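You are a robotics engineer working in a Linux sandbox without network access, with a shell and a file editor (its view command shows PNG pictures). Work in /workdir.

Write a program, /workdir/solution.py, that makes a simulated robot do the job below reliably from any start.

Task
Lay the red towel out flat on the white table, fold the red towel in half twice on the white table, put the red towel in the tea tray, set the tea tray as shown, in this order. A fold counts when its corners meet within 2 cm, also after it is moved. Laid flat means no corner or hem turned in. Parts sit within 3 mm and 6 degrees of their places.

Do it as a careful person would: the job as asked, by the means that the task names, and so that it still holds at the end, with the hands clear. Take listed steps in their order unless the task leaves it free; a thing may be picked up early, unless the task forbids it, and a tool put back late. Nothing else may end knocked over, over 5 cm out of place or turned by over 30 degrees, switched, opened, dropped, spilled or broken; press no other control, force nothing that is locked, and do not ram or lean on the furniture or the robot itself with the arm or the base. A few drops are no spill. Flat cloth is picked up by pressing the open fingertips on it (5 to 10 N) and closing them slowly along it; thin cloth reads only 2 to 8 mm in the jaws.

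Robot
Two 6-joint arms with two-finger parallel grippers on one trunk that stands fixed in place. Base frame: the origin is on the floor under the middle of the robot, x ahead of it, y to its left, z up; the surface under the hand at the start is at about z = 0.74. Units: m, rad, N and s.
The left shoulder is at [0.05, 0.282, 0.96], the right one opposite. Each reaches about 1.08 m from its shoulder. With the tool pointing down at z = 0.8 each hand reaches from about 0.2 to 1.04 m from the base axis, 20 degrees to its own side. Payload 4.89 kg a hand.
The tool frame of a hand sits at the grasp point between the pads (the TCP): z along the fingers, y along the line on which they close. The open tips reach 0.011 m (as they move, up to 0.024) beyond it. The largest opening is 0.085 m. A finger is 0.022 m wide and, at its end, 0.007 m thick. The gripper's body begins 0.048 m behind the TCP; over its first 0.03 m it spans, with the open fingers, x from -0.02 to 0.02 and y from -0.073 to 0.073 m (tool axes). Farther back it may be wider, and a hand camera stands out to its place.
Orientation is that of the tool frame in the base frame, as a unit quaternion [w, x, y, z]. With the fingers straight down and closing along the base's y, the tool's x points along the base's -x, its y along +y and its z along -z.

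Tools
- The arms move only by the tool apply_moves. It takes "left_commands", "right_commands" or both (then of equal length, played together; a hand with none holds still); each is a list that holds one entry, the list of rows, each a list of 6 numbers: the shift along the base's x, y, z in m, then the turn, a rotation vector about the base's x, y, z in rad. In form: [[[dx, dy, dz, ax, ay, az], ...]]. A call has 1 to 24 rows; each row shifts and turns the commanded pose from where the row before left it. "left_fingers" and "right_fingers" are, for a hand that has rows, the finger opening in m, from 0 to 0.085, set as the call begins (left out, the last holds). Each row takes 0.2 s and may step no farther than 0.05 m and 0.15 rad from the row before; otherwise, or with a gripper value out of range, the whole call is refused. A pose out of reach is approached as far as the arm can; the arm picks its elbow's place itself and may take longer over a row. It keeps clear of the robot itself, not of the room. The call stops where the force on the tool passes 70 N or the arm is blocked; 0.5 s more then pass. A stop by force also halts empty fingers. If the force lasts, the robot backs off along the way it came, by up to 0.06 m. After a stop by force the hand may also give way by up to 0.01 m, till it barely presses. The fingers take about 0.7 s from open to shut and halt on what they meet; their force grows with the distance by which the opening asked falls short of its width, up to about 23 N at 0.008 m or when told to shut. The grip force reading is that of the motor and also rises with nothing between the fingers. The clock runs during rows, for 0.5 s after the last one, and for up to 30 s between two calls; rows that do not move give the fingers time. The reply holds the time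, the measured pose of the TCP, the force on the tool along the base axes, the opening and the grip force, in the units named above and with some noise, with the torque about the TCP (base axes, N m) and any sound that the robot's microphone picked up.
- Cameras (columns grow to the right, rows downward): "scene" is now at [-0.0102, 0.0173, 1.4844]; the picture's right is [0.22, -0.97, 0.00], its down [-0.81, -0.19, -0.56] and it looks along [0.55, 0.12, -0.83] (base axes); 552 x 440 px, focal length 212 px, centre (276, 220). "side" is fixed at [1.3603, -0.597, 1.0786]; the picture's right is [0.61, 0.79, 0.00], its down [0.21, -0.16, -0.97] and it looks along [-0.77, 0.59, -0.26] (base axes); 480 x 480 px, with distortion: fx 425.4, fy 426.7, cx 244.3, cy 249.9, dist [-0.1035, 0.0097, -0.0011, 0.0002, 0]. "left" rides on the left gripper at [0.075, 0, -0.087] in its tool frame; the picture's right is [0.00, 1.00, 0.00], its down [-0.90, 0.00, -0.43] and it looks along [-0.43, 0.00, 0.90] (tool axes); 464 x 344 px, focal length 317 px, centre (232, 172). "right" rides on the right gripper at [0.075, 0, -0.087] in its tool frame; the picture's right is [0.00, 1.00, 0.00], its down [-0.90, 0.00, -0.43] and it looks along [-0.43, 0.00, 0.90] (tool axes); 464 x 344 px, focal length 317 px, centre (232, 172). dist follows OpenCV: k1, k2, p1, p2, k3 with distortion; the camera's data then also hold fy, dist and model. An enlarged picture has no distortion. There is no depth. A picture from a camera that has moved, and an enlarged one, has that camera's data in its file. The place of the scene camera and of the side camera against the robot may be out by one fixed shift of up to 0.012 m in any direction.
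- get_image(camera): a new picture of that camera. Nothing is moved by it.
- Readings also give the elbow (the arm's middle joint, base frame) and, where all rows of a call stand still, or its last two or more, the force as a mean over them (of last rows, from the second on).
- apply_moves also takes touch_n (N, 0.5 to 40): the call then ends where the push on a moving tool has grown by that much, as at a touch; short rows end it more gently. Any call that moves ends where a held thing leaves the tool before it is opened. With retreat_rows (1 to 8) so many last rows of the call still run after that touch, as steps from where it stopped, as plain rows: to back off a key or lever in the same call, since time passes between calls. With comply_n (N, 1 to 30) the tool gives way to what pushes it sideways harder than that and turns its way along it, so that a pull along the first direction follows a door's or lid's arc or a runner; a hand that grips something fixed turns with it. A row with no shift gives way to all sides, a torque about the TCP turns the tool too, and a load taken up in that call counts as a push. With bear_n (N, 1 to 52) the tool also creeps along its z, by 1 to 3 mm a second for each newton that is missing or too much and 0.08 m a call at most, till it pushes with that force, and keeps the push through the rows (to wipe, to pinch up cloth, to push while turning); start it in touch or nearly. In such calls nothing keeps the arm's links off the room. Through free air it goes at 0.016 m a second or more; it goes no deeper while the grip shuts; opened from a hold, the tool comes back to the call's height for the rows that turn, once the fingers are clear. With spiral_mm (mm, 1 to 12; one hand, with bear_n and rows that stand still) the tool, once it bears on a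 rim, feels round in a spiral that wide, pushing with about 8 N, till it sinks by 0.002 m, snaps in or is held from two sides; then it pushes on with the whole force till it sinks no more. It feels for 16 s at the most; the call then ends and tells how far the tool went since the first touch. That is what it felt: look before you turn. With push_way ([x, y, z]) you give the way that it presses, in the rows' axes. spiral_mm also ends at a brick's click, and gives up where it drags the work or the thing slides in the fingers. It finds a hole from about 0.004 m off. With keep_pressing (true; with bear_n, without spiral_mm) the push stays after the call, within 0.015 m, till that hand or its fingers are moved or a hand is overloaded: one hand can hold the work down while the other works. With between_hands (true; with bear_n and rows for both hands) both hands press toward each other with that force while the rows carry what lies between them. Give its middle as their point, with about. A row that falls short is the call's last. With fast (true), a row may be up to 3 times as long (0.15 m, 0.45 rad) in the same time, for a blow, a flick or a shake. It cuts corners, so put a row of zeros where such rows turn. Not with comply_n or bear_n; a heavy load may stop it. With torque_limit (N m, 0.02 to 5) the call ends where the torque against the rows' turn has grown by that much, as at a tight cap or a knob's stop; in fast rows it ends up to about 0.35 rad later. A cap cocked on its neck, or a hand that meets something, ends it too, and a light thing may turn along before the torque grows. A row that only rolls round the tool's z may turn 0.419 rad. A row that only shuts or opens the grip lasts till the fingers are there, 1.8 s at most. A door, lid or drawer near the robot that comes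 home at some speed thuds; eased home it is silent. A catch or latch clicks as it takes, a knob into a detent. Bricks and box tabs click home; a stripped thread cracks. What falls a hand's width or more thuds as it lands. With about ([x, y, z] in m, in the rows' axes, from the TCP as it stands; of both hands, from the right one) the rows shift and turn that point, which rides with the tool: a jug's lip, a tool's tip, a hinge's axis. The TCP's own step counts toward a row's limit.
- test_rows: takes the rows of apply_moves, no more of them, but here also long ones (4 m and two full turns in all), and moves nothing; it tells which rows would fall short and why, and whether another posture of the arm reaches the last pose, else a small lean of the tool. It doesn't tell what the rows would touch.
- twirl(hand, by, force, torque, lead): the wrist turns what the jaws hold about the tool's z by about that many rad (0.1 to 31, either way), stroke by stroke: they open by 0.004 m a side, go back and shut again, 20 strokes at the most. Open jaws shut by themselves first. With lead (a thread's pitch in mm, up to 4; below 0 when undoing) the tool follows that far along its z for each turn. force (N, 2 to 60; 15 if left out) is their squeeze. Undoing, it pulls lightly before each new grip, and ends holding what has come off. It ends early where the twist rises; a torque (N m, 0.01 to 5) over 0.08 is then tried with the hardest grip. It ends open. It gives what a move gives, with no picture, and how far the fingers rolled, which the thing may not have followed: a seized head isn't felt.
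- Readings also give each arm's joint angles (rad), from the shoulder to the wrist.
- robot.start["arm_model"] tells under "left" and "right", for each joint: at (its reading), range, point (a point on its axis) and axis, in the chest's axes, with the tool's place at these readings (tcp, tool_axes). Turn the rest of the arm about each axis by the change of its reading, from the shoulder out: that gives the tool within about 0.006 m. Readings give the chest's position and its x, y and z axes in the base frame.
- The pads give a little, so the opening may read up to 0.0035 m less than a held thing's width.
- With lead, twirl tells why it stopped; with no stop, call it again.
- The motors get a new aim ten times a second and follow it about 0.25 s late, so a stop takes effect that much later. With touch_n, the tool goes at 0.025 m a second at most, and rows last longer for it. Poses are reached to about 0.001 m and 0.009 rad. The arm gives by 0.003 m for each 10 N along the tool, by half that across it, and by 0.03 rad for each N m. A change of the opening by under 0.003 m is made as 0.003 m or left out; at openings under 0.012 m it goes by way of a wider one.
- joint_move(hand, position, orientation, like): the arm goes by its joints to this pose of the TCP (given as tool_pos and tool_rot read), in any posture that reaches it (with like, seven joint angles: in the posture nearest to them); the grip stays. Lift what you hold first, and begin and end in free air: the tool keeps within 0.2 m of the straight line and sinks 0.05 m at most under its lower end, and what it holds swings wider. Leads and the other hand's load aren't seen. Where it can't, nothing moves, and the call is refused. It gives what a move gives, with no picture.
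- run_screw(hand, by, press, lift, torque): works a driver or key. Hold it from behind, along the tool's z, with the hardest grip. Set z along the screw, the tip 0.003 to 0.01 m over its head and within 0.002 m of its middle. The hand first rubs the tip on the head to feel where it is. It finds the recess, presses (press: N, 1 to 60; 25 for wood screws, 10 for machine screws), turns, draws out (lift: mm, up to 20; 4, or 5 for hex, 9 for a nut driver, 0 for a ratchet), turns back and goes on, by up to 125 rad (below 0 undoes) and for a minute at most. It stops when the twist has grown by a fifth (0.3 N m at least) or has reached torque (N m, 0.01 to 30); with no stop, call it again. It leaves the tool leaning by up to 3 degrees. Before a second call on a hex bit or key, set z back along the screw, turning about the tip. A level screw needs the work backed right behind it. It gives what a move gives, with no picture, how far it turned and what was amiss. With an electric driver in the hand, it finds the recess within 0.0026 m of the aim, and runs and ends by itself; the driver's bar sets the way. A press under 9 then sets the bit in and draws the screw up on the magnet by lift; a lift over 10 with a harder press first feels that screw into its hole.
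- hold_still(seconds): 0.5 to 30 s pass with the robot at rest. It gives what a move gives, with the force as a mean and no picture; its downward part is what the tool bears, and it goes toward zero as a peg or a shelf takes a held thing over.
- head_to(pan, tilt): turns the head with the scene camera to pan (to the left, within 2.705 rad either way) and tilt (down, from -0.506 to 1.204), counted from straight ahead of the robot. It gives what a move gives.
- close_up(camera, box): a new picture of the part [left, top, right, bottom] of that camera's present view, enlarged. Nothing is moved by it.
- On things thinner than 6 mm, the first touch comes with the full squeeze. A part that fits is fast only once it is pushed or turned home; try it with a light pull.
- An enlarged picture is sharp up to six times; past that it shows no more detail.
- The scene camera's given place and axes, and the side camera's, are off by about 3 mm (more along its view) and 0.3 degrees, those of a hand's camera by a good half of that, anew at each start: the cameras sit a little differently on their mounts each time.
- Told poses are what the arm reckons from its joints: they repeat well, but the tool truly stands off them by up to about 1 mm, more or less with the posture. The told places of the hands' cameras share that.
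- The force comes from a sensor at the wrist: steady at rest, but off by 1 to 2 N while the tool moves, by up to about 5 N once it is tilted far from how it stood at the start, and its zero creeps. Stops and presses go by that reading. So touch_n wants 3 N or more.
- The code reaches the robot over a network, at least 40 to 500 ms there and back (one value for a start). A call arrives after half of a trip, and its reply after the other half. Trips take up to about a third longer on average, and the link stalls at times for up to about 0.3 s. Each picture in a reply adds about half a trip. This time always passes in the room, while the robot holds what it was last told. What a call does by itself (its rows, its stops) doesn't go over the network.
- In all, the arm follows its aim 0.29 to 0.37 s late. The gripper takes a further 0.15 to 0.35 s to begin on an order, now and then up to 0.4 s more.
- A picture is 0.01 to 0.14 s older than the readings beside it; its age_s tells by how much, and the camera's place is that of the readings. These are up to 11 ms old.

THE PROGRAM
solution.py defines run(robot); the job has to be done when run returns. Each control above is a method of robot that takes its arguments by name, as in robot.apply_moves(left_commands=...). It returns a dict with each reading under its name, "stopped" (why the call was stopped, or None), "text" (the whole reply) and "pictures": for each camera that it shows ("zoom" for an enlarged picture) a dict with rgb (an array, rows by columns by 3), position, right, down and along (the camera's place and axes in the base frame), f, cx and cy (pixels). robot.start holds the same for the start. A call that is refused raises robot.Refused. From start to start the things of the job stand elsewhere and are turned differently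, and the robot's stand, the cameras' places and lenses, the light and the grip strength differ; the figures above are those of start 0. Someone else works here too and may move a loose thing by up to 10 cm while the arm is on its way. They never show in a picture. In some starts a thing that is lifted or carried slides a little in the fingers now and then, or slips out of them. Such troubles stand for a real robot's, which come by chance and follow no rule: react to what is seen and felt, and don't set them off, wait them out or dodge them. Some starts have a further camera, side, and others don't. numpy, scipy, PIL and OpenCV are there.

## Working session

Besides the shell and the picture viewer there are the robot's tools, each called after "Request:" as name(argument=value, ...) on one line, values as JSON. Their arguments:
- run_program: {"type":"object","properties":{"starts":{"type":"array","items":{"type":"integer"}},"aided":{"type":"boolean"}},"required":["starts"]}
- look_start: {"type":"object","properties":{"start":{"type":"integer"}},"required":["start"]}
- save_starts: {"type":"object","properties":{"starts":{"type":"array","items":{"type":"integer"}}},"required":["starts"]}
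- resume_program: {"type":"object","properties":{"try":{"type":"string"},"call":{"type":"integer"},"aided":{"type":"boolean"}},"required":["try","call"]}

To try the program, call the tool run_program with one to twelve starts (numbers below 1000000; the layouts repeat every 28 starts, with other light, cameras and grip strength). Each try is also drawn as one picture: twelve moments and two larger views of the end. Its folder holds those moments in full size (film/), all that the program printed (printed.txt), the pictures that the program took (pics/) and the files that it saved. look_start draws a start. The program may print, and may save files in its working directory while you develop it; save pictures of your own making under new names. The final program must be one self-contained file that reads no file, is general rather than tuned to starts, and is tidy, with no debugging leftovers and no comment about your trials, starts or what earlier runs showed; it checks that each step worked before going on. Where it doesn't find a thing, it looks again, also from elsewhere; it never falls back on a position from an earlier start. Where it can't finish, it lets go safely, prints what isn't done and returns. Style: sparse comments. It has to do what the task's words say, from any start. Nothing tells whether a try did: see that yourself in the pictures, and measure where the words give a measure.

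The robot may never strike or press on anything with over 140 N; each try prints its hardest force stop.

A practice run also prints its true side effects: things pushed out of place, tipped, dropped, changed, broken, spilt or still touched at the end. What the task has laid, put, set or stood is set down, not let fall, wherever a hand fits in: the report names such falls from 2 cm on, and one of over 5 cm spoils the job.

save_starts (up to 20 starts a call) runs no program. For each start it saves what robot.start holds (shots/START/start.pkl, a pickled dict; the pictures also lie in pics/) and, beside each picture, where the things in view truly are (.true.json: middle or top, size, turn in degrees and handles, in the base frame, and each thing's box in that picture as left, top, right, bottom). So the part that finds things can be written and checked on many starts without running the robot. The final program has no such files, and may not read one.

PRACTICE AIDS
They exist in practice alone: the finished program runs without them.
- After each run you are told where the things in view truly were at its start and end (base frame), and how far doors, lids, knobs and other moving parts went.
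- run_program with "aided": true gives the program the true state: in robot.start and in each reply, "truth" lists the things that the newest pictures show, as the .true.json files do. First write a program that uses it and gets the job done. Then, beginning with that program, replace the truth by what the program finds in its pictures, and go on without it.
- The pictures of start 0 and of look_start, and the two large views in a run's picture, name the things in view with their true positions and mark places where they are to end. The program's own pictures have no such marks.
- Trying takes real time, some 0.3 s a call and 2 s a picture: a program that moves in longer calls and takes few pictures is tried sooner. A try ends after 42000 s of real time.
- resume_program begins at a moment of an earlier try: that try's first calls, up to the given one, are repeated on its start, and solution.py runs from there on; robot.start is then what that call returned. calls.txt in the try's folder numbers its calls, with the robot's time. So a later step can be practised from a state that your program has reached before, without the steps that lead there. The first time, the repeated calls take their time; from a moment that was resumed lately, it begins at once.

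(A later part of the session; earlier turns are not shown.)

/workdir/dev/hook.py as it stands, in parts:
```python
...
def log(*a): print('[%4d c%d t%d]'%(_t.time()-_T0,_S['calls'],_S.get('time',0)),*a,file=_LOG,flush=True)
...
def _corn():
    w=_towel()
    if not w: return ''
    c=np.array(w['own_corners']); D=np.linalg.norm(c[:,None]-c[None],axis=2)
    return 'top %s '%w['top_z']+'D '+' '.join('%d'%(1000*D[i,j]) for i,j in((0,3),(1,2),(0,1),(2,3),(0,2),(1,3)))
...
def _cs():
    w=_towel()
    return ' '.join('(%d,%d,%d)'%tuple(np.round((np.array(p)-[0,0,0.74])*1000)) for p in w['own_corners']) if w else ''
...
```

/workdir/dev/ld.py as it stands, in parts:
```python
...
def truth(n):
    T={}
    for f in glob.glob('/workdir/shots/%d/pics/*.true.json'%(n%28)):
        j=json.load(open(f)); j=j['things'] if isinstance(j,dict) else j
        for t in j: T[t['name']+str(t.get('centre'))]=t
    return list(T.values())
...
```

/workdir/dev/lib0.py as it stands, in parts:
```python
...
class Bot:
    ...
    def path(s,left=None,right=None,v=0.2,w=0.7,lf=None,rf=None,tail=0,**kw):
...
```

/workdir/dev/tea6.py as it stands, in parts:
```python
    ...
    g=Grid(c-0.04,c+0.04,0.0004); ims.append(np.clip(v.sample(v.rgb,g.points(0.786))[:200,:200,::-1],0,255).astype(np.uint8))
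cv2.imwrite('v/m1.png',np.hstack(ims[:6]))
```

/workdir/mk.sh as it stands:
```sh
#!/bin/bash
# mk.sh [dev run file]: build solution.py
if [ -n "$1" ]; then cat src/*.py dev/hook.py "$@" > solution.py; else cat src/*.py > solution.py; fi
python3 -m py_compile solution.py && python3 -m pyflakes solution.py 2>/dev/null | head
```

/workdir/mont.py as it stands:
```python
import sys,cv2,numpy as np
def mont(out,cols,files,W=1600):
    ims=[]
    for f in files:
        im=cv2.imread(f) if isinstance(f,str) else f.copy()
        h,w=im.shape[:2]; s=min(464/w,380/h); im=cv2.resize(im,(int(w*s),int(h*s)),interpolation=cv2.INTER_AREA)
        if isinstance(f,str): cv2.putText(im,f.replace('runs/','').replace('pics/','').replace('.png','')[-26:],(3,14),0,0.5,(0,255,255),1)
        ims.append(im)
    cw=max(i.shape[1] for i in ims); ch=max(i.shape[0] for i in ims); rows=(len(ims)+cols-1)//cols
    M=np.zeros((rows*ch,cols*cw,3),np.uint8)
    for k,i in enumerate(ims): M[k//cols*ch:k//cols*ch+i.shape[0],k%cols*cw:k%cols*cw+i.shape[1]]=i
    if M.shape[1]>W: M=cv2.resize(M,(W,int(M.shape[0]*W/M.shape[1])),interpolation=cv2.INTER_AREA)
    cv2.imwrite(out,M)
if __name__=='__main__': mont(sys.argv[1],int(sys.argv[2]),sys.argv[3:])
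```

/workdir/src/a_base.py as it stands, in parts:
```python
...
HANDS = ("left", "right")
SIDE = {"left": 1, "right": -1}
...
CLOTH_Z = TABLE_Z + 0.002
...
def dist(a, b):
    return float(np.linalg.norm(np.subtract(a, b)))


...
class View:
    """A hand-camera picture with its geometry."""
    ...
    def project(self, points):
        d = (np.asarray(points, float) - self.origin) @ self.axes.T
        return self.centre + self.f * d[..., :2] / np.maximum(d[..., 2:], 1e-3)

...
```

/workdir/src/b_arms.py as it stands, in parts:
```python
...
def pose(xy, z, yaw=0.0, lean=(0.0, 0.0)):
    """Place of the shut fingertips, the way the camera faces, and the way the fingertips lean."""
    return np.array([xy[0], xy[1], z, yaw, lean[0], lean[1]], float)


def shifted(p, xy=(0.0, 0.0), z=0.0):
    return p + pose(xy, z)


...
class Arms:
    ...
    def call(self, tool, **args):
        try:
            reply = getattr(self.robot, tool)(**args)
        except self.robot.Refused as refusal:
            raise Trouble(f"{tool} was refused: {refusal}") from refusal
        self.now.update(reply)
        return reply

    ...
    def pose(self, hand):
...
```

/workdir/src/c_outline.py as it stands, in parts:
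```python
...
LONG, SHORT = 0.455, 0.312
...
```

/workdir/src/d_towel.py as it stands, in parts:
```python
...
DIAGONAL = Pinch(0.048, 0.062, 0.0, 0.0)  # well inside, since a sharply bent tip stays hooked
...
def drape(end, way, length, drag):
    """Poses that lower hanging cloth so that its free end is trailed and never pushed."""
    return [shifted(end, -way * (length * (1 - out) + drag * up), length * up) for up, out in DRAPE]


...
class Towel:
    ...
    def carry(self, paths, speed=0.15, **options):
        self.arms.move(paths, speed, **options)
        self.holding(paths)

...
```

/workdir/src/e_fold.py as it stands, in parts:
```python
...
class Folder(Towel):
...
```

```bash
cd /workdir; cat > dev/x.py <<'EOF'
def setup(robot,edge):
    arms=Arms(robot); t=Folder(arms); t.edge=edge; t.mid=edge+LONG/2+0.022; _S['arms']=arms; return arms,t
_ZV={}
def zm(t,cam,p,half,name,size=330):
    a=t.arms
    if cam not in _ZV: _ZV[cam]=View(a.call('get_image',camera=cam)['pictures'][cam])
    v=_ZV[cam]; u=v.project(np.array([p]))[0]; h=half*v.f/dist(p,v.origin)
    r=a.call('close_up',camera=cam,box=[int(u[0]-h),int(u[1]-0.75*h),int(u[0]+h),int(u[1]+0.75*h)])
    im=cv2.resize(np.asarray(r['pictures']['zoom']['rgb'])[...,::-1],(size,int(size*0.75)),interpolation=cv2.INTER_AREA)
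    _S['n']+=1; cv2.imwrite('z_%03d_%s.png'%(_S['n'],name),im); log('zm',name,_cs())
EOF
cat > dev/r13.py <<'EOF'
def run(robot):
    arms,t=setup(robot,-0.331)
    here={h:arms.pose(h) for h in HANDS}; gap=here['left'][1]-here['right'][1]
    zm(t,'scene',(0.77,-0.07,0.92),0.32,'hang'); zm(t,'side',(0.77,-0.07,0.92),0.3,'hang')
    length=SHORT-0.016-0.7*DIAGONAL.inset
    paths={h:drape(pose((1.03,t.mid+0.012+SIDE[h]*gap/2),CLOTH_Z+0.008,SIDE[h]*-2.2,(0.3,0.1*(h=='left'))),X,length,1.05-t.near-length) for h in HANDS}
    for k in range(1,8):
        t.carry({h:p[k] for h,p in paths.items()},0.13)
        if k in (1,2,3,4,7):
            zm(t,'scene',(0.75,0.12,0.78),0.14,'L%d'%k); zm(t,'side',(0.8,-0.1,0.82),0.3,'S%d'%k)
EOF
./mk.sh dev/x.py dev/r13.py
```

```text
(no output)
```

Request:
resume_program(try="runs/062_start124", call=35, aided=true)

```text
start 124: the program ran to its end; ended at 100 s after 21 calls; force stops 0; side effects: tt leaflet is still touched; tt towel is still touched; picture: runs/063_start124/film.png
truly, at the start (base frame, m): red towel middle [0.93, -0.099, 0.768], its own corners [[0.955, -0.094, 0.741], [1.036, -0.099, 0.741], [0.87, -0.072, 0.755], [0.772, -0.155, 0.743]], 17% lying open; white table top [0.87, 0.035, 0.74], turned 0.0 degrees; tea tray top [0.395, -0.188, 0.744], turned 0.0 degrees; glass holder middle [0.242, 0.051, 0.755], turned 78.0 degrees; gold-rimmed tea glass middle [0.261, 0.148, 0.78], turned -17.0 degrees; glass holder middle [0.343, 0.086, 0.755], turned -70.0 degrees; gold-rimmed tea glass middle [0.367, 0.158, 0.78], turned -1.0 degrees; glass holder middle [0.442, 0.068, 0.755], turned 8.0 degrees; gold-rimmed tea glass middle [0.454, 0.14, 0.78], turned 0.0 degrees; sugar shaker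 middle [0.544, 0.121, 0.772], turned 66.0 degrees; hex nut middle [0.686, 0.458, 0.809], turned 93.0 degrees; hex nut middle [0.642, 0.46, 0.809], turned 89.0 degrees; hex nut middle [0.686, 0.495, 0.809], turned 92.0 degrees; hex nut middle [0.64, 0.493, 0.809], turned 90.0 degrees; fixings tray middle [0.66, 0.52, 0.82], turned 90.0 degrees; hex nut middle [0.641, 0.532, 0.809], turned 91.0 degrees
truly, at the end (base frame, m): red towel middle [0.932, -0.07, 0.744], its own corners [[1.062, 0.158, 0.741], [0.797, 0.134, 0.741], [0.809, -0.304, 0.741], [1.047, -0.263, 0.741]], 78% lying open; white table top [0.87, 0.035, 0.74], turned 0.0 degrees; tea tray top [0.395, -0.188, 0.744], turned 0.0 degrees; glass holder middle [0.242, 0.051, 0.755], turned 78.0 degrees; gold-rimmed tea glass middle [0.261, 0.148, 0.78], turned -17.0 degrees; glass holder middle [0.343, 0.086, 0.755], turned -70.0 degrees; gold-rimmed tea glass middle [0.367, 0.158, 0.78], turned -1.0 degrees; glass holder middle [0.442, 0.068, 0.755], turned 8.0 degrees; gold-rimmed tea glass middle [0.454, 0.14, 0.78], turned 0.0 degrees; sugar shaker middle [0.544, 0.121, 0.772], turned 66.0 degrees; folded purple t-shirt middle [1.341, -0.123, 0.769], turned 1.0 degrees; purple t-shirt middle [1.346, -0.139, 0.79], its own corners (two of the hem, then the upper outer ends) [[1.304, 0.019, 0.788], [1.396, 0.017, 0.789], [1.447, -0.086, 0.789], [1.246, -0.082, 0.789]], the middle of its top edge [1.35, 0.044, 0.781], 29% lying open; folded purple t-shirt middle [1.348, -0.105, 0.749], turned -1.0 degrees
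truly, parts that move: button press lever turns from 0 (shut) to 80 (open) degrees: -0 at the start, -0 to -0 on the way, -0 at the end
```

```bash
cd /workdir; cat > zz.sh <<'EOF'
#!/bin/bash
# zz.sh cols files : montage of zooms
python3 - "$@" <<'PY'
import sys,cv2,numpy as np
cols=int(sys.argv[1]); ims=[cv2.imread(f) for f in sys.argv[2:]]
for im,f in zip(ims,sys.argv[2:]): cv2.putText(im,f.split('z_')[-1][4:-4],(3,14),0,0.5,(255,0,0),1)
ims=[cv2.resize(i,ims[0].shape[1::-1]) for i in ims]
while len(ims)%cols: ims.append(ims[0]*0)
cv2.imwrite('v/m1.png',np.vstack([np.hstack(ims[i:i+cols]) for i in range(0,len(ims),cols)]))
PY
EOF
chmod +x zz.sh; ./zz.sh 4 runs/063_start124/z_*.png; grep "zm [Lh]" runs/063_start124/log.txt
```

```text
[ 365 c2 t87] zm hang (697,153,272) (653,109,38) (658,-285,79) (681,-280,246)
[ 369 c4 t87] zm hang (697,153,272) (647,124,39) (685,-270,82) (682,-280,247)
[ 375 c6 t89] zm L1 (706,151,256) (659,112,21) (689,-276,63) (692,-281,229)
[ 385 c9 t90] zm L2 (768,152,229) (721,112,1) (749,-280,38) (755,-280,203)
[ 397 c12 t93] zm L3 (859,153,178) (714,124,1) (779,-279,1) (846,-281,153)
[ 407 c15 t95] zm L4 (936,153,127) (724,132,1) (760,-302,1) (923,-281,102)
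[ 432 c20 t99] zm L7 (1062,158,1) (797,134,1) (809,-304,1) (1047,-263,1)
```

View /workdir/v/m1.png

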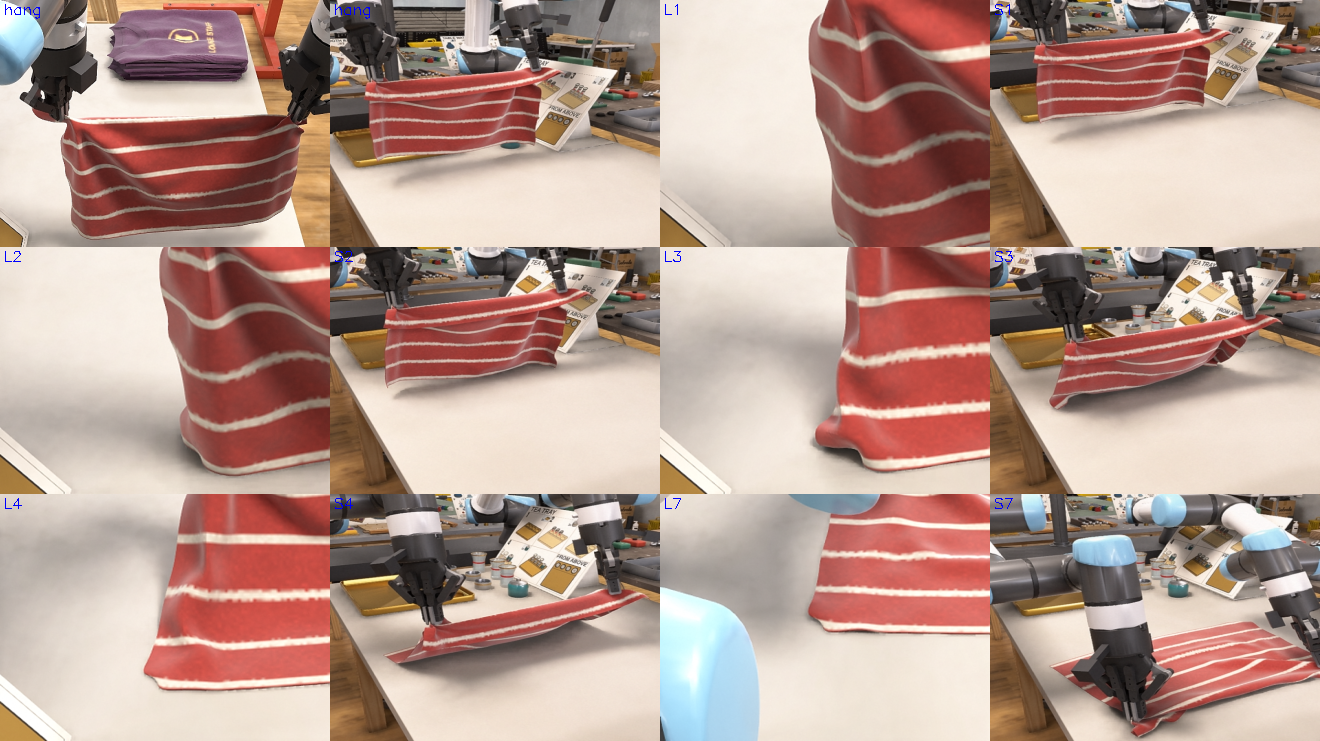

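```bash
cd /workdir; cat dev/clear.py
```

```text
import sys,inspect
sys.path.insert(0,'/workdir/dev')
from kin import Kin
exec(open('/workdir/dev/mock.py').read().split("if __name__")[0])
U,V=np.meshgrid(np.linspace(0.23,0.68,46),np.linspace(0,1,32))
LEAF=np.stack([U,0.238+0.147*V,0.74+0.265*V],-1).reshape(-1,3)
class M(Mock):
    def __init__(s,*a):
        super().__init__(*a); s.k={h:Kin(s.start['arm_model'][h],np.array([0,0,0.96])) for h in s.p}; s.q={h:None for h in s.p}; s.rep={}
    def spheres(s,h,p,R):
        q,ok=s.k[h].ik(p,R,s.q[h]); s.q[h]=q; _,_,P,A=s.k[h].fk(q)
        out=unit(P[4]-P[5]); S=[]
        for t in np.linspace(0,1,8): S.append((P[3]+t*(P[4]-P[3]),0.05,'fore'))
        for t in np.linspace(-0.02,0.13,5): S.append((P[4]-t*out,0.052,'w1'))
        for t in np.linspace(-0.2,1,4): S.append((P[5]+t*(p-0.242*R[:,2]-P[5]),0.05,'w2'))
        for t in np.linspace(0.09,0.26,5): S.append((p-t*R[:,2],0.048,'w3'))
        S.append((p+R@[0.075,0,-0.087],0.03,'cam'))
        for y in(-0.05,0.05): S.append((p+R@[0,y,-0.05],0.028,'grip'))
        return S
    def apply_moves(s,**a):
        fn=[f.function+':%d'%f.lineno for f in inspect.stack() if f.filename.endswith('solution.py') and f.function not in('call','_c','play','move','w','carry','travel','shift','grip','_cy2','<module>')][0]
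        for h in s.p:
            p,R=s.p[h].copy(),s.R[h]
            for r in a.get(h+'_commands',[[]])[0]:
                p=p+r[:3]; R=Rot.from_rotvec(r[3:])*R
                d,n=min((np.linalg.norm(LEAF-c,axis=1).min()-rad,n) for c,rad,n in s.spheres(h,p,R.as_matrix()))
                if d<s.rep.get(fn,(0.05,))[0]: s.rep[fn]=(round(d,3),h,n,p.round(3))
        return super().apply_moves(**a)
os.makedirs('/tmp/mock',exist_ok=True); os.chdir('/tmp/mock')
g=runpy.run_path('/workdir/solution.py'); globals().update(g)
m=M(); t=Folder(Arms(m)); t.edge=-0.281; t.mid=t.edge+LONG/2+0.022
exec(sys.argv[1])
for k,v in m.rep.items(): print(k,v)
```

```bash
cd /workdir; python3 dev/clear.py "
for x,y,lean in ((1.03,0.17,(0.3,0.1)),(1.03,0.17,(0.3,0.3)),(1.03,0.17,(0.2,0.45)),(1.0,0.17,(0.2,0.1)),(1.0,0.17,(0.2,0.3)),(1.0,0.17,(0.1,0.4)),(0.97,0.17,(0.1,0.1)),(0.97,0.17,(0.1,0.3)),(0.97,0.17,(0.0,0.4)),(1.0,0.14,(0.2,0.3)),(0.72,0.19,(0,0.2)),(0.72,0.19,(0,0.35))):
    p=eased('left',pose((x,y),0.75,-2.2,lean)); S=m.spheres('left',tcp(p),rotation(p))
    print(x,y,lean,p[4:].round(2),[(round(d,3),n) for d,n in [min((np.linalg.norm(LEAF-c,axis=1).min()-rad,n) for c,rad,n in S)]],np.round(S[0][0],2),np.round(S[7][0],2))
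"; grep -h "leaflet" /dev/null; python3 - <<'EOF'
import sys; sys.path.insert(0,'/workdir/dev')
from ld import *
for n in range(28):
    T=truth(n); L=[t for t in T if 'leaflet' in t['name']]; e=[t for t in T if t['name']=='white table'][0]
    S=[t for t in T if 'centre' in t and t['centre'] and any(k in t['name'] for k in('glass','shaker'))]
    far=max(S,key=lambda t:t['centre'][0])
    print(n,L[0]['centre'] if L else None,L[0]['tilt'] if L else None,far['name'][:7],far['centre'][:2],end=' | ' if n%2==0 else '\n')
EOF
```

```text
1.03 0.17 (0.3, 0.1) [0.42 0.1 ] [(np.float64(-0.002), 'fore')] [0.47 0.35 1.03] [0.85 0.28 0.95]
1.03 0.17 (0.3, 0.3) [0.54 0.3 ] [(np.float64(0.016), 'fore')] [0.47 0.32 1.02] [0.84 0.24 0.92]
1.03 0.17 (0.2, 0.45) [0.65 0.45] [(np.float64(0.021), 'fore')] [0.47 0.3  1.  ] [0.83 0.21 0.88]
1.0 0.17 (0.2, 0.1) [0.29 0.1 ] [(np.float64(0.008), 'fore')] [0.47 0.35 1.05] [0.85 0.28 0.98]
1.0 0.17 (0.2, 0.3) [0.38 0.3 ] [(np.float64(0.024), 'fore')] [0.47 0.32 1.04] [0.84 0.24 0.95]
1.0 0.17 (0.1, 0.4) [0.43 0.4 ] [(np.float64(0.03), 'fore')] [0.46 0.31 1.03] [0.83 0.22 0.94]
0.97 0.17 (0.1, 0.1) [0.16 0.1 ] [(np.float64(0.013), 'fore')] [0.47 0.35 1.06] [0.85 0.28 1.  ]
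0.97 0.17 (0.1, 0.3) [0.25 0.3 ] [(np.float64(0.031), 'fore')] [0.46 0.32 1.06] [0.84 0.24 0.98]
0.97 0.17 (0.0, 0.4) [0.3 0.4] [(np.float64(0.038), 'fore')] [0.46 0.31 1.05] [0.83 0.22 0.96]
1.0 0.14 (0.2, 0.3) [0.44 0.3 ] [(np.float64(0.034), 'fore')] [0.46 0.31 1.04] [0.83 0.21 0.94]
0.72 0.19 (0, 0.2) [0.  0.2] [(np.float64(0.025), 'w1')] [0.35 0.35 1.26] [0.65 0.28 1.02]
0.72 0.19 (0, 0.35) [0.   0.35] [(np.float64(0.054), 'w1')] [0.36 0.33 1.25] [0.66 0.25 1.01]
0 [0.44, 0.344, 0.873] 0 sugar s [0.591, 0.19] | 1 [0.44, 0.344, 0.873] 0 sugar s [0.519, 0.099]
2 None None gold-ri [0.523, 0.148] | 3 [0.435, 0.338, 0.873] 0 sugar s [0.633, 0.188]
4 None None sugar s [0.518, 0.16] | 5 [0.432, 0.341, 0.873] 0 sugar s [0.519, 0.156]
6 [0.44, 0.298, 0.873] 0 sugar s [0.542, 0.131] | 7 [0.44, 0.344, 0.873] 0 glass h [0.575, 0.187]
8 [0.44, 0.344, 0.873] 0 sugar s [0.605, 0.191] | 9 [0.502, 0.335, 0.875] 71 sugar s [0.547, 0.061]
10 [0.44, 0.344, 0.873] 0 glass h [0.572, 0.199] | 11 [0.44, 0.344, 0.873] 0 gold-ri [0.553, 0.189]
12 [0.439, 0.298, 0.873] 0 sugar s [0.544, 0.121] | 13 [0.44, 0.344, 0.873] 0 sugar s [0.534, 0.112]
14 [0.44, 0.344, 0.873] 0 glass h [0.538, 0.182] | 15 [0.44, 0.344, 0.873] 0 sugar s [0.514, 0.102]
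16 [0.44, 0.344, 0.873] 0 glass h [0.552, 0.2] | 17 [0.436, 0.303, 0.873] 0 gold-ri [0.591, 0.137]
18 [0.44, 0.344, 0.873] 0 gold-ri [0.518, 0.192] | 19 [0.445, 0.334, 0.873] 0 sugar s [0.55, 0.112]
20 [0.44, 0.344, 0.873] 0 sugar s [0.534, 0.133] | 21 [0.45, 0.332, 0.873] 0 sugar s [0.54, 0.175]
22 [0.44, 0.344, 0.873] 0 sugar s [0.537, 0.097] | 23 [0.448, 0.332, 0.873] 0 sugar s [0.533, 0.149]
24 [0.44, 0.298, 0.873] 0 sugar s [0.528, 0.13] | 25 [0.468, 0.341, 0.873] 0 sugar s [0.539, 0.18]
26 [0.44, 0.344, 0.873] 0 sugar s [0.526, 0.164] | 27 [0.438, 0.336, 0.873] 0 sugar s [0.529, 0.169]
```

```bash
cd /workdir; cat > dev/r13.py <<'EOF'
def run(robot):
    arms,t=setup(robot,EDGE)
    here={h:arms.pose(h) for h in HANDS}; gap=here['left'][1]-here['right'][1]
    length=SHORT-0.016-0.7*DIAGONAL.inset
    for yaw,lx in TRIALS:
        paths={h:drape(pose((1.0,t.mid+0.012+SIDE[h]*gap/2),CLOTH_Z+0.008,SIDE[h]*-yaw,(lx,0.35*(h=='left'))),X,length,1.0-0.66-length) for h in HANDS}
        t.carry({h:shifted(p[0],z=0.05) for h,p in paths.items()},0.15,rest=4)
        zm(t,'scene',(0.68,t.mid,0.9),0.3,'h%.1f_%.1f'%(yaw,lx))
        t.carry(paths,0.13)
        zm(t,'scene',(0.82,t.mid,0.75),0.3,'e%.1f_%.1f'%(yaw,lx)); log(_corn())
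        t.carry({h:shifted(p[-1],(-0.1,0),0.3) for h,p in paths.items()},0.15)
EDGE=-0.331; TRIALS=[(1.57,0.3),(1.0,0.3),(2.7,0.3),(1.57,0.0),(2.2,0.3)]
EOF
./mk.sh dev/x.py dev/r13.py
```

```text
(no output)
```

Request:
resume_program(try="runs/062_start124", call=35, aided=true)

```text
start 124: the program ran to its end; ended at 147 s after 26 calls; force stops 0; side effects: tt towel is still touched; picture: runs/064_start124/film.png
truly, at the start (base frame, m): red towel middle [0.93, -0.099, 0.768], its own corners [[0.955, -0.094, 0.741], [1.036, -0.099, 0.741], [0.87, -0.072, 0.755], [0.772, -0.155, 0.743]], 17% lying open; white table top [0.87, 0.035, 0.74], turned 0.0 degrees; tea tray top [0.395, -0.188, 0.744], turned 0.0 degrees; glass holder middle [0.242, 0.051, 0.755], turned 78.0 degrees; gold-rimmed tea glass middle [0.261, 0.148, 0.78], turned -17.0 degrees; glass holder middle [0.343, 0.086, 0.755], turned -70.0 degrees; gold-rimmed tea glass middle [0.367, 0.158, 0.78], turned -1.0 degrees; glass holder middle [0.442, 0.068, 0.755], turned 8.0 degrees; gold-rimmed tea glass middle [0.454, 0.14, 0.78], turned 0.0 degrees; sugar shaker middle [0.544, 0.121, 0.772], turned 66.0 degrees; hex nut middle [0.686, 0.458, 0.809], turned 93.0 degrees; hex nut middle [0.642, 0.46, 0.809], turned 89.0 degrees; hex nut middle [0.686, 0.495, 0.809], turned 92.0 degrees; hex nut middle [0.64, 0.493, 0.809], turned 90.0 degrees; fixings tray middle [0.66, 0.52, 0.82], turned 90.0 degrees; hex nut middle [0.641, 0.532, 0.809], turned 91.0 degrees
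truly, at the end (base frame, m): red towel middle [0.882, -0.073, 0.954], its own corners [[0.946, 0.144, 1.056], [0.867, 0.118, 0.818], [0.888, -0.302, 0.853], [0.904, -0.281, 1.014]], 20% lying open; white table top [0.87, 0.035, 0.74], turned 0.0 degrees; tea tray top [0.395, -0.188, 0.744], turned 0.0 degrees; glass holder middle [0.242, 0.051, 0.755], turned 78.0 degrees; gold-rimmed tea glass middle [0.261, 0.148, 0.78], turned -17.0 degrees; glass holder middle [0.343, 0.086, 0.755], turned -70.0 degrees; gold-rimmed tea glass middle [0.367, 0.158, 0.78], turned -1.0 degrees; glass holder middle [0.442, 0.068, 0.755], turned 8.0 degrees; gold-rimmed tea glass middle [0.454, 0.14, 0.78], turned 0.0 degrees; sugar shaker middle [0.544, 0.121, 0.772], turned 66.0 degrees
```

```bash
cd /workdir; ./zz.sh 4 runs/064_start124/z_*.png; cut -c1-120 runs/064_start124/log.txt
```

```text
[  28 c3 t90] zm h1.6_0.3 (686,154,330) (684,105,87) (687,-261,136) (667,-278,284)
[  56 c5 t95] zm e1.6_0.3 (1029,158,15) (783,136,1) (801,-264,1) (1005,-272,1)
[  56 c5 t95] top 0.769 D 430 400 247 204 479 464
[  90 c8 t102] zm h1.0_0.3 (669,155,331) (664,112,107) (612,-275,147) (656,-267,283)
[ 119 c10 t107] zm e1.0_0.3 (1006,162,22) (795,129,1) (798,-220,13) (985,-249,1)
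[ 119 c10 t107] top 0.773 D 412 349 214 189 435 423
[ 158 c13 t114] zm h2.7_0.3 (711,129,332) (644,108,99) (625,-298,128) (653,-272,312)
[ 186 c15 t119] zm e2.7_0.3 (1053,130,22) (765,137,1) (771,-302,1) (985,-262,1)
[ 186 c15 t119] top 0.773 D 398 439 288 217 516 455
[ 219 c18 t126] zm h1.6_0.0 (682,154,321) (631,118,104) (624,-274,133) (643,-268,300)
[ 247 c20 t131] zm e1.6_0.0 (1027,156,12) (781,132,1) (811,-301,1) (972,-264,2)
[ 247 c20 t131] top 0.775 D 423 434 247 165 505 439
[ 280 c23 t138] zm h2.2_0.3 (700,145,332) (638,104,97) (643,-292,131) (647,-279,304)
[ 307 c25 t143] zm e2.2_0.3 (1041,150,24) (767,131,1) (780,-307,1) (979,-276,2)
[ 307 c25 t143] top 0.772 D 431 438 275 201 526 458
```

View /workdir/v/m1.png

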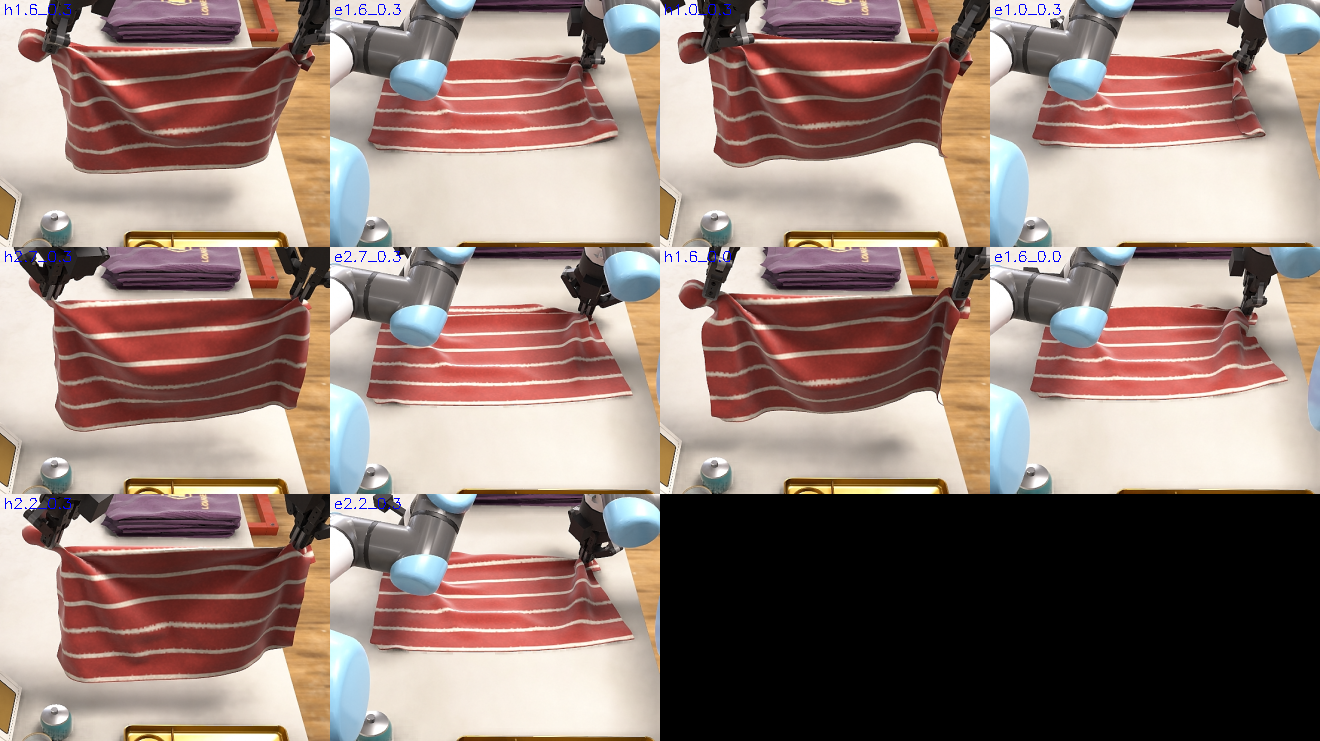

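```bash
cd /workdir; ls; wc -l src/*; cat mk.sh; cat src/a_base.py src/b_arms.py
```

```text
__pycache__
brief.sh
dev
last.sh
lg.py
mk.sh
mont.py
om.sh
pics
runs
shots
solution.py
src
start0
summ.py
sv.sh
v
zm.sh
zz.sh
  113 src/a_base.py
  154 src/b_arms.py
  131 src/c_outline.py
  328 src/d_towel.py
  140 src/e_fold.py
  403 src/f_tea.py
   41 src/g_run.py
 1310 total
#!/bin/bash
# mk.sh [dev run file]: build solution.py
if [ -n "$1" ]; then cat src/*.py dev/hook.py "$@" > solution.py; else cat src/*.py > solution.py; fi
python3 -m py_compile solution.py && python3 -m pyflakes solution.py 2>/dev/null | head
"""Lay the red towel flat, fold it twice, put it in the tea tray and set the tray."""
from collections import namedtuple

import cv2
import numpy as np
from scipy import ndimage, optimize, signal
from scipy.spatial.transform import Rotation

HANDS = ("left", "right")
SIDE = {"left": 1, "right": -1}
TABLE_Z = 0.74
CLOTH_Z = TABLE_Z + 0.002
OPEN = 0.085
TIP = 0.024  # shut fingertips beyond the TCP
DOWN = np.diag([-1.0, 1.0, -1.0])
X, Y = np.eye(2)


class Trouble(Exception):
    """A step did not work."""


def turn(x=0.0, y=0.0, z=0.0):
    return Rotation.from_rotvec([x, y, z]).as_matrix()


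def unit(v):
    return np.asarray(v, float) / max(np.linalg.norm(v), 1e-9)


def heading(angle):
    return np.array([np.cos(angle), np.sin(angle)])


def bearing(v):
    return float(np.arctan2(v[1], v[0]))


def left_of(v):
    return np.array([-v[1], v[0]])


def wrap(angle):
    return (angle + np.pi) % (2 * np.pi) - np.pi


def dist(a, b):
    return float(np.linalg.norm(np.subtract(a, b)))


def disc(radius):
    r = int(round(radius))
    return (np.hypot(*np.mgrid[-r:r + 1, -r:r + 1]) <= r + 0.3).astype(np.uint8)


class View:
    """A hand-camera picture with its geometry."""

    def __init__(self, picture, opening=OPEN):
        self.rgb = self.balanced(np.asarray(picture["rgb"], np.float32))
        self.origin = np.asarray(picture["position"], float)
        self.axes = np.array([picture["right"], picture["down"], picture["along"]], float)
        self.f = picture["f"]
        self.centre = np.array([picture["cx"], picture["cy"]]) - 0.5
        rows, cols = np.indices(self.rgb.shape[:2])
        below, beside = (rows - self.centre[1]) / self.f, abs(cols - self.centre[0]) / self.f
        above_fingers = below < 0.05 + 8 * opening ** 2
        self.clear = (above_fingers | (beside < 4 * opening - 0.025)).astype(np.float32)

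    @staticmethod
    def balanced(rgb):
        """The picture with the colour cast of the table taken out."""
        px = rgb.reshape(-1, 3)
        top, low = px.max(1), px.min(1)
        grey = px[(top - low < 0.22 * top) & (top > 90) & (top < 250)]
        if len(grey) < 500:
            return rgb
        cast = np.median(grey / grey.mean(1, keepdims=True), axis=0)
        clipped = np.clip((rgb.min(2, keepdims=True) - 235) / 20, 0, 1)
        return (rgb / (cast + (1 - cast) * clipped)).astype(np.float32)

    def project(self, points):
        d = (np.asarray(points, float) - self.origin) @ self.axes.T
        return self.centre + self.f * d[..., :2] / np.maximum(d[..., 2:], 1e-3)

    def sample(self, image, points):
        uv = self.project(points).astype(np.float32)
        flat = uv.reshape(-1, uv.shape[-2], 2)
        got = cv2.remap(image, flat[..., 0], flat[..., 1], cv2.INTER_LINEAR)
        return got.reshape(uv.shape[:-1] + image.shape[2:])

    def sees(self, points):
        return self.sample(self.clear, points) > 0.99


class Grid:
    """Square cells on a level plane; rows run along x and columns along y."""

    def __init__(self, low, high, step):
        self.low, self.step = np.asarray(low, float), step
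        self.x = np.arange(low[0], high[0], step)
        self.y = np.arange(low[1], high[1], step)

    def points(self, z):
        x, y = np.meshgrid(self.x, self.y, indexing="ij")
        return np.stack([x, y, np.full_like(x, z)], -1)

    def place(self, cells):
        return self.low + self.step * np.asarray(cells, float)

    def at(self, image, xy):
        cells = np.moveaxis((np.asarray(xy) - self.low) / self.step, -1, 0)
        return ndimage.map_coordinates(image.astype(np.float32), cells, order=1)


# ---------------------------------------------------------------- arms

def pose(xy, z, yaw=0.0, lean=(0.0, 0.0)):
    """Place of the shut fingertips, the way the camera faces, and the way the fingertips lean."""
    return np.array([xy[0], xy[1], z, yaw, lean[0], lean[1]], float)


def shifted(p, xy=(0.0, 0.0), z=0.0):
    return p + pose(xy, z)


def rotation(p):
    return turn(x=p[5], y=-p[4]) @ turn(z=p[3]) @ DOWN


def tcp(p):
    return p[:3] - TIP * rotation(p)[:, 2]


def arm_span(hand, p):
    """How far the arm's two long links stretch for a pose, and their bearing."""
    along = rotation(p)[:, 2]
    wrist = tcp(p) - 0.242 * along - [0.06, 0.42 * SIDE[hand], 0.96]
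    pan = bearing(wrist) + SIDE[hand] * np.arcsin(min(1, 0.134 / np.linalg.norm(wrist[:2])))
    joint = wrist - 0.1 * unit(np.cross(along, [-np.sin(pan), np.cos(pan), 0]))
    return np.hypot(joint[:2] @ heading(pan), joint[2]), pan


def in_reach(hand, p):
    return arm_span(hand, p)[0] < 0.803


def can_roll(hand, p):
    return abs(arm_span(hand, p)[1] - p[3]) < 2.9


def eased(hand, p, away=None):
    """The pose, leaned outward as far as the arm needs to reach it."""
    if away is None:
        away = unit([p[0], max(0.0, p[1] - 0.42 * SIDE[hand])])
    options = [p + pose((0, 0), 0, lean=more * away) for more in np.arange(0, 1.3 - p[4], 0.03)]
    return next((q for q in options if in_reach(hand, q)),
                min(options, key=lambda q: arm_span(hand, q)[0]))


def viewpoint(hand, at, height, yaw=0.0, least=-0.25):
    """A pose whose camera, at a height over the table, looks as steeply down on a place as reach allows."""
    for lean in np.arange(least, 0.8, 0.05):
        back = height * np.tan(0.25 + lean) - 0.111 * np.sin(lean) - 0.075 * np.cos(lean)
        p = pose(at - back * heading(yaw), TABLE_Z + height - 0.111 * np.cos(lean) + 0.075 * np.sin(lean),
                 yaw, lean * heading(yaw))
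        if in_reach(hand, p):
            break
    return p


class Arms:
    def __init__(self, robot):
        self.robot = robot
        self.now = dict(robot.start)

    def call(self, tool, **args):
        try:
            reply = getattr(self.robot, tool)(**args)
        except self.robot.Refused as refusal:
            raise Trouble(f"{tool} was refused: {refusal}") from refusal
        self.now.update(reply)
        return reply

    def width(self, hand):
        return self.now[hand + "_grip_width"]

    def force(self, hand):
        return np.array(self.now[hand + "_contact_force"])

    def pose(self, hand):
        w, x, y, z = self.now[hand + "_tool_rot"]
        axes = Rotation.from_quat([x, y, z, w]).as_matrix()
        tips = np.array(self.now[hand + "_tool_pos"]) + TIP * axes[:, 2]
        lean = unit(axes[:2, 2]) * np.arctan2(np.linalg.norm(axes[:2, 2]), -axes[2, 2])
        yaw = bearing((turn(x=lean[1], y=-lean[0]).T @ axes @ DOWN)[:, 0])
        joints = self.now[hand + "_joint angles"]
        rolled = SIDE[hand] * (joints[-1] - joints[0])
        return pose(tips, tips[2], rolled + wrap(yaw - rolled), lean)

    def look(self, hand):
        return View(self.call("get_image", camera=hand)["pictures"][hand], self.width(hand))

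    def rows(self, paths, speed):
        """Rows that take the hands through their poses in step."""
        trails = {hand: [self.pose(hand)] for hand in paths}
        for k in range(max(len(path) for path in paths.values())):
            legs = {hand: (trails[hand][-1], eased(hand, path[min(k, len(path) - 1)]))
                    for hand, path in paths.items()}
            count = 1
            for a, b in legs.values():
                way, swing = dist(a[:3], b[:3]), dist(a[3:], b[3:])
                count = max(count, way / (0.2 * speed), (way + TIP * swing) / 0.049, swing / 0.135)
            for hand, (a, b) in legs.items():
                trails[hand] += list(np.linspace(a, b, int(np.ceil(count)) + 1)[1:])
        rows = {}
        for hand, trail in trails.items():
            turns = Rotation.from_matrix([rotation(p) for p in trail])
            steps = np.diff([tcp(p) for p in trail], axis=0)
            rows[hand] = np.hstack([steps, (turns[1:] * turns[:-1].inv()).as_rotvec()]).tolist()
        return rows, {hand: trail[-1] for hand, trail in trails.items()}

    def play(self, rows, fingers=None, **options):
        """Run rows; tells why they were stopped, if they were."""
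        for first in range(0, max(map(len, rows.values())), 24):
            args = {hand + "_commands": [part[first:first + 24]] for hand, part in rows.items()}
            if fingers is not None:
                args.update({hand + "_fingers": float(fingers) for hand in rows})
            stopped = self.call("apply_moves", **args, **options)["stopped"]
            if stopped:
                return stopped
        return None

    def move(self, paths, speed=0.25, fingers=None, rest=0):
        paths = {hand: np.atleast_2d(path) for hand, path in paths.items()}
        for _ in range(2):
            rows, ends = self.rows(paths, speed)
            stopped = self.play({hand: part + [[0.0] * 6] * rest for hand, part in rows.items()}, fingers)
            if not (stopped and "in row 1 " in stopped and "left the tool" in stopped):
                break
        if stopped:
            raise Trouble(stopped)
        for hand, end in ends.items():
            if dist(self.pose(hand)[:3], end[:3]) > 0.025:
                raise Trouble(f"the {hand} hand fell short")

    def feel(self, hand, goal, newtons, speed=0.05):
        """Creep toward a pose; tells whether something resisted on the way."""
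        rows, _ = self.rows({hand: [goal]}, speed)
        stopped = self.play(rows, touch_n=newtons)
        if stopped and "left the tool" in stopped:
            raise Trouble(stopped)
        return bool(stopped)

    def grip(self, hands, opening, rows=4, **options):
        self.play({hand: [[0.0] * 6] * rows for hand in hands}, opening, **options)

    def shift(self, hands, xy=(0.0, 0.0), z=0.0, **options):
        self.move({hand: shifted(self.pose(hand), xy, z) for hand in hands}, **options)

    def travel(self, goals, height, **options):
        """Go to poses by way of a safe height."""
        paths = {}
        for hand, goal in goals.items():
            here = self.pose(hand)
            paths[hand] = [shifted(p, z=max(0.0, height - p[2])) for p in (here, goal)] + [goal]
        self.move(paths, **options)
```

```bash
cd /workdir; cat src/c_outline.py
```

```text
# ---------------------------------------------------------------- seeing the towel

LONG, SHORT = 0.455, 0.312
TOP = Grid((0.2, -0.5), (1.3, 0.5), 0.001)
Corner = namedtuple("Corner", "at inward angle")


def redness(view):
    r, g, b = np.moveaxis(cv2.GaussianBlur(view.rgb, (0, 0), 0.6), 2, 0)
    return (r - g - 1.5 * abs(g - b)) / (r + 25) * (r > 45)


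def closed(mask):
    return cv2.morphologyEx(mask.astype(np.uint8), cv2.MORPH_CLOSE, disc(8)) > 0


def largest(mask):
    labels, count = ndimage.label(mask)
    if not count:
        return mask
    return ndimage.binary_fill_holes(labels == np.bincount(labels[mask]).argmax())


def sides(frame):
    return np.linalg.norm(frame - np.roll(frame, -1, 0), axis=1)


def bisector(frame, k):
    """The way into a frame from one of its corners."""
    return unit(unit(frame[k - 1] - frame[k]) + unit(frame[(k + 1) % 4] - frame[k]))


class Shape:
    """A patch of the table's grid."""

    def __init__(self, mask, name):
        self.mask = largest(mask)
        self.area = self.mask.sum() * TOP.step ** 2
        if self.area < 0.003:
            raise Trouble(f"the {name} is not in sight")
        contours, _ = cv2.findContours(self.mask.astype(np.uint8), cv2.RETR_EXTERNAL,
                                       cv2.CHAIN_APPROX_NONE)
        self.cells = contours[0][:, 0, ::-1]
        self.rim = TOP.place(self.cells)
        self.middle = TOP.place(np.argwhere(self.mask).mean(0))

    def frame(self):
        """The corners of the straight-sided figure that fits the rim, from near right anticlockwise."""
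        box = cv2.boxPoints(cv2.minAreaRect(self.rim.astype(np.float32))).astype(float)
        box = np.array(sorted(box, key=lambda p: bearing(p - box.mean(0))))
        lines = []
        for a, b in zip(box, np.roll(box, -1, 0)):
            way = unit(b - a)
            along, off = (self.rim - a) @ way / dist(a, b), (self.rim - a) @ left_of(way)
            side = self.rim[(abs(along - 0.5) < 0.42) & (off < 0.035)]
            if len(side) < 20:
                return box
            line = cv2.fitLine(side.astype(np.float32) * 500, cv2.DIST_HUBER, 0, 0.01, 0.001).ravel()
            lines.append((left_of(line[:2]), left_of(line[:2]) @ line[2:] / 500))
        return np.array([np.linalg.solve([m, n], [p, q])
                         for (m, p), (n, q) in zip(lines[-1:] + lines, lines)], float)

    def dents(self, frame):
        """For each corner of the frame, how far the cloth falls short of the frame's sides around it."""
        gap = cv2.distanceTransform((~self.mask).astype(np.uint8), cv2.DIST_L2, 5) * TOP.step
        return np.array([max(TOP.at(gap, np.linspace(frame[k], (frame[k] + frame[j % 4]) / 2, 80)).max()
                             for j in (k - 1, k + 1)) for k in range(4)])


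class Outline(Shape):
    """The towel's shape on the table; a later view overrides an earlier one where it sees."""

    def __init__(self, views, z=CLOTH_Z):
        self.views = list(views)
        points = TOP.points(z)
        self.red = np.zeros(points.shape[:2], np.float32)
        hems = np.zeros_like(self.red)
        self.seen = np.zeros(self.red.shape, bool)
        self.changed = 0.0
        for view in self.views:
            image = np.maximum(redness(view), 0)
            thin = cv2.morphologyEx(image, cv2.MORPH_TOPHAT, disc(3))
            sees, red = view.sees(points), view.sample(image, points)
            old, new = (closed(part > 0.24) & sees & self.seen for part in (self.red, red))
            self.changed = (old ^ new).sum() / max((old | new).sum(), 3000)
            self.red[sees], hems[sees] = red[sees], view.sample(thin, points)[sees]
            self.seen |= sees
        solid = largest(closed(cv2.morphologyEx((self.red > 0.24).astype(np.uint8), cv2.MORPH_OPEN, disc(2))))
        near = cv2.dilate(solid.astype(np.uint8), disc(12)) > 0
        # The outer stripes are as white as the table; only a thin red hem bounds them.
        super().__init__(closed(near & ((self.red > 0.24) | (hems > 0.045))), "towel")

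    def spread(self):
        """The frame that the towel would fill if it lay flat."""
        half = np.array([SHORT, LONG]) / 2

        def misfit(p):
            beyond = (abs((self.rim[::6] - p[:2]) @ turn(z=p[2])[:2, :2]) - half).max(1)
            return beyond * (1 + 2 * (beyond > 0))

        frame = self.frame()
        start = [*frame.mean(0), bearing(frame[1] + frame[2] - frame[0] - frame[3])]
        p = optimize.least_squares(misfit, start, loss="soft_l1", f_scale=0.002).x
        return p[:2] + (half * [[-1, -1], [1, -1], [1, 1], [-1, 1]]) @ turn(z=p[2])[:2, :2].T

    def corners(self, radius=35, widest=2.3):
        """Points of the rim with little cloth around them."""
        kernel = disc(radius).astype(np.float32)
        share = cv2.filter2D(self.mask.astype(np.float32), -1, kernel / kernel.sum())
        angles = 2 * np.pi * share[tuple(self.cells.T)]
        offsets = np.argwhere(kernel) - radius
        found = []
        for k in np.argsort(angles):
            if angles[k] > widest:
                break
            if all(dist(self.rim[k], other.at) > 0.04 for other in found):
                around = tuple(np.clip(self.cells[k] + offsets, 0, np.array(self.mask.shape) - 1).T)
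                if self.seen[around].mean() > 0.8:
                    found.append(Corner(self.rim[k], unit(offsets[self.mask[around]].mean(0)), angles[k]))
        return found

    def along_stripes(self, points, way):
        """The share of points where the stripes run the given way."""
        inner = cv2.erode(self.mask.astype(np.uint8), disc(4))
        across, along = (inner * ndimage.gaussian_filter(self.red, 1.5, order=order)
                         for order in ((1, 0), (0, 1)))
        ahead, aside = (TOP.at(cv2.blur((across * v[0] + along * v[1]) ** 2, (41, 41)), points)
                        for v in (way, left_of(way)))
        return float(np.mean((aside > 3.5 * ahead) & (TOP.at(self.mask, points) > 0.5)))
```

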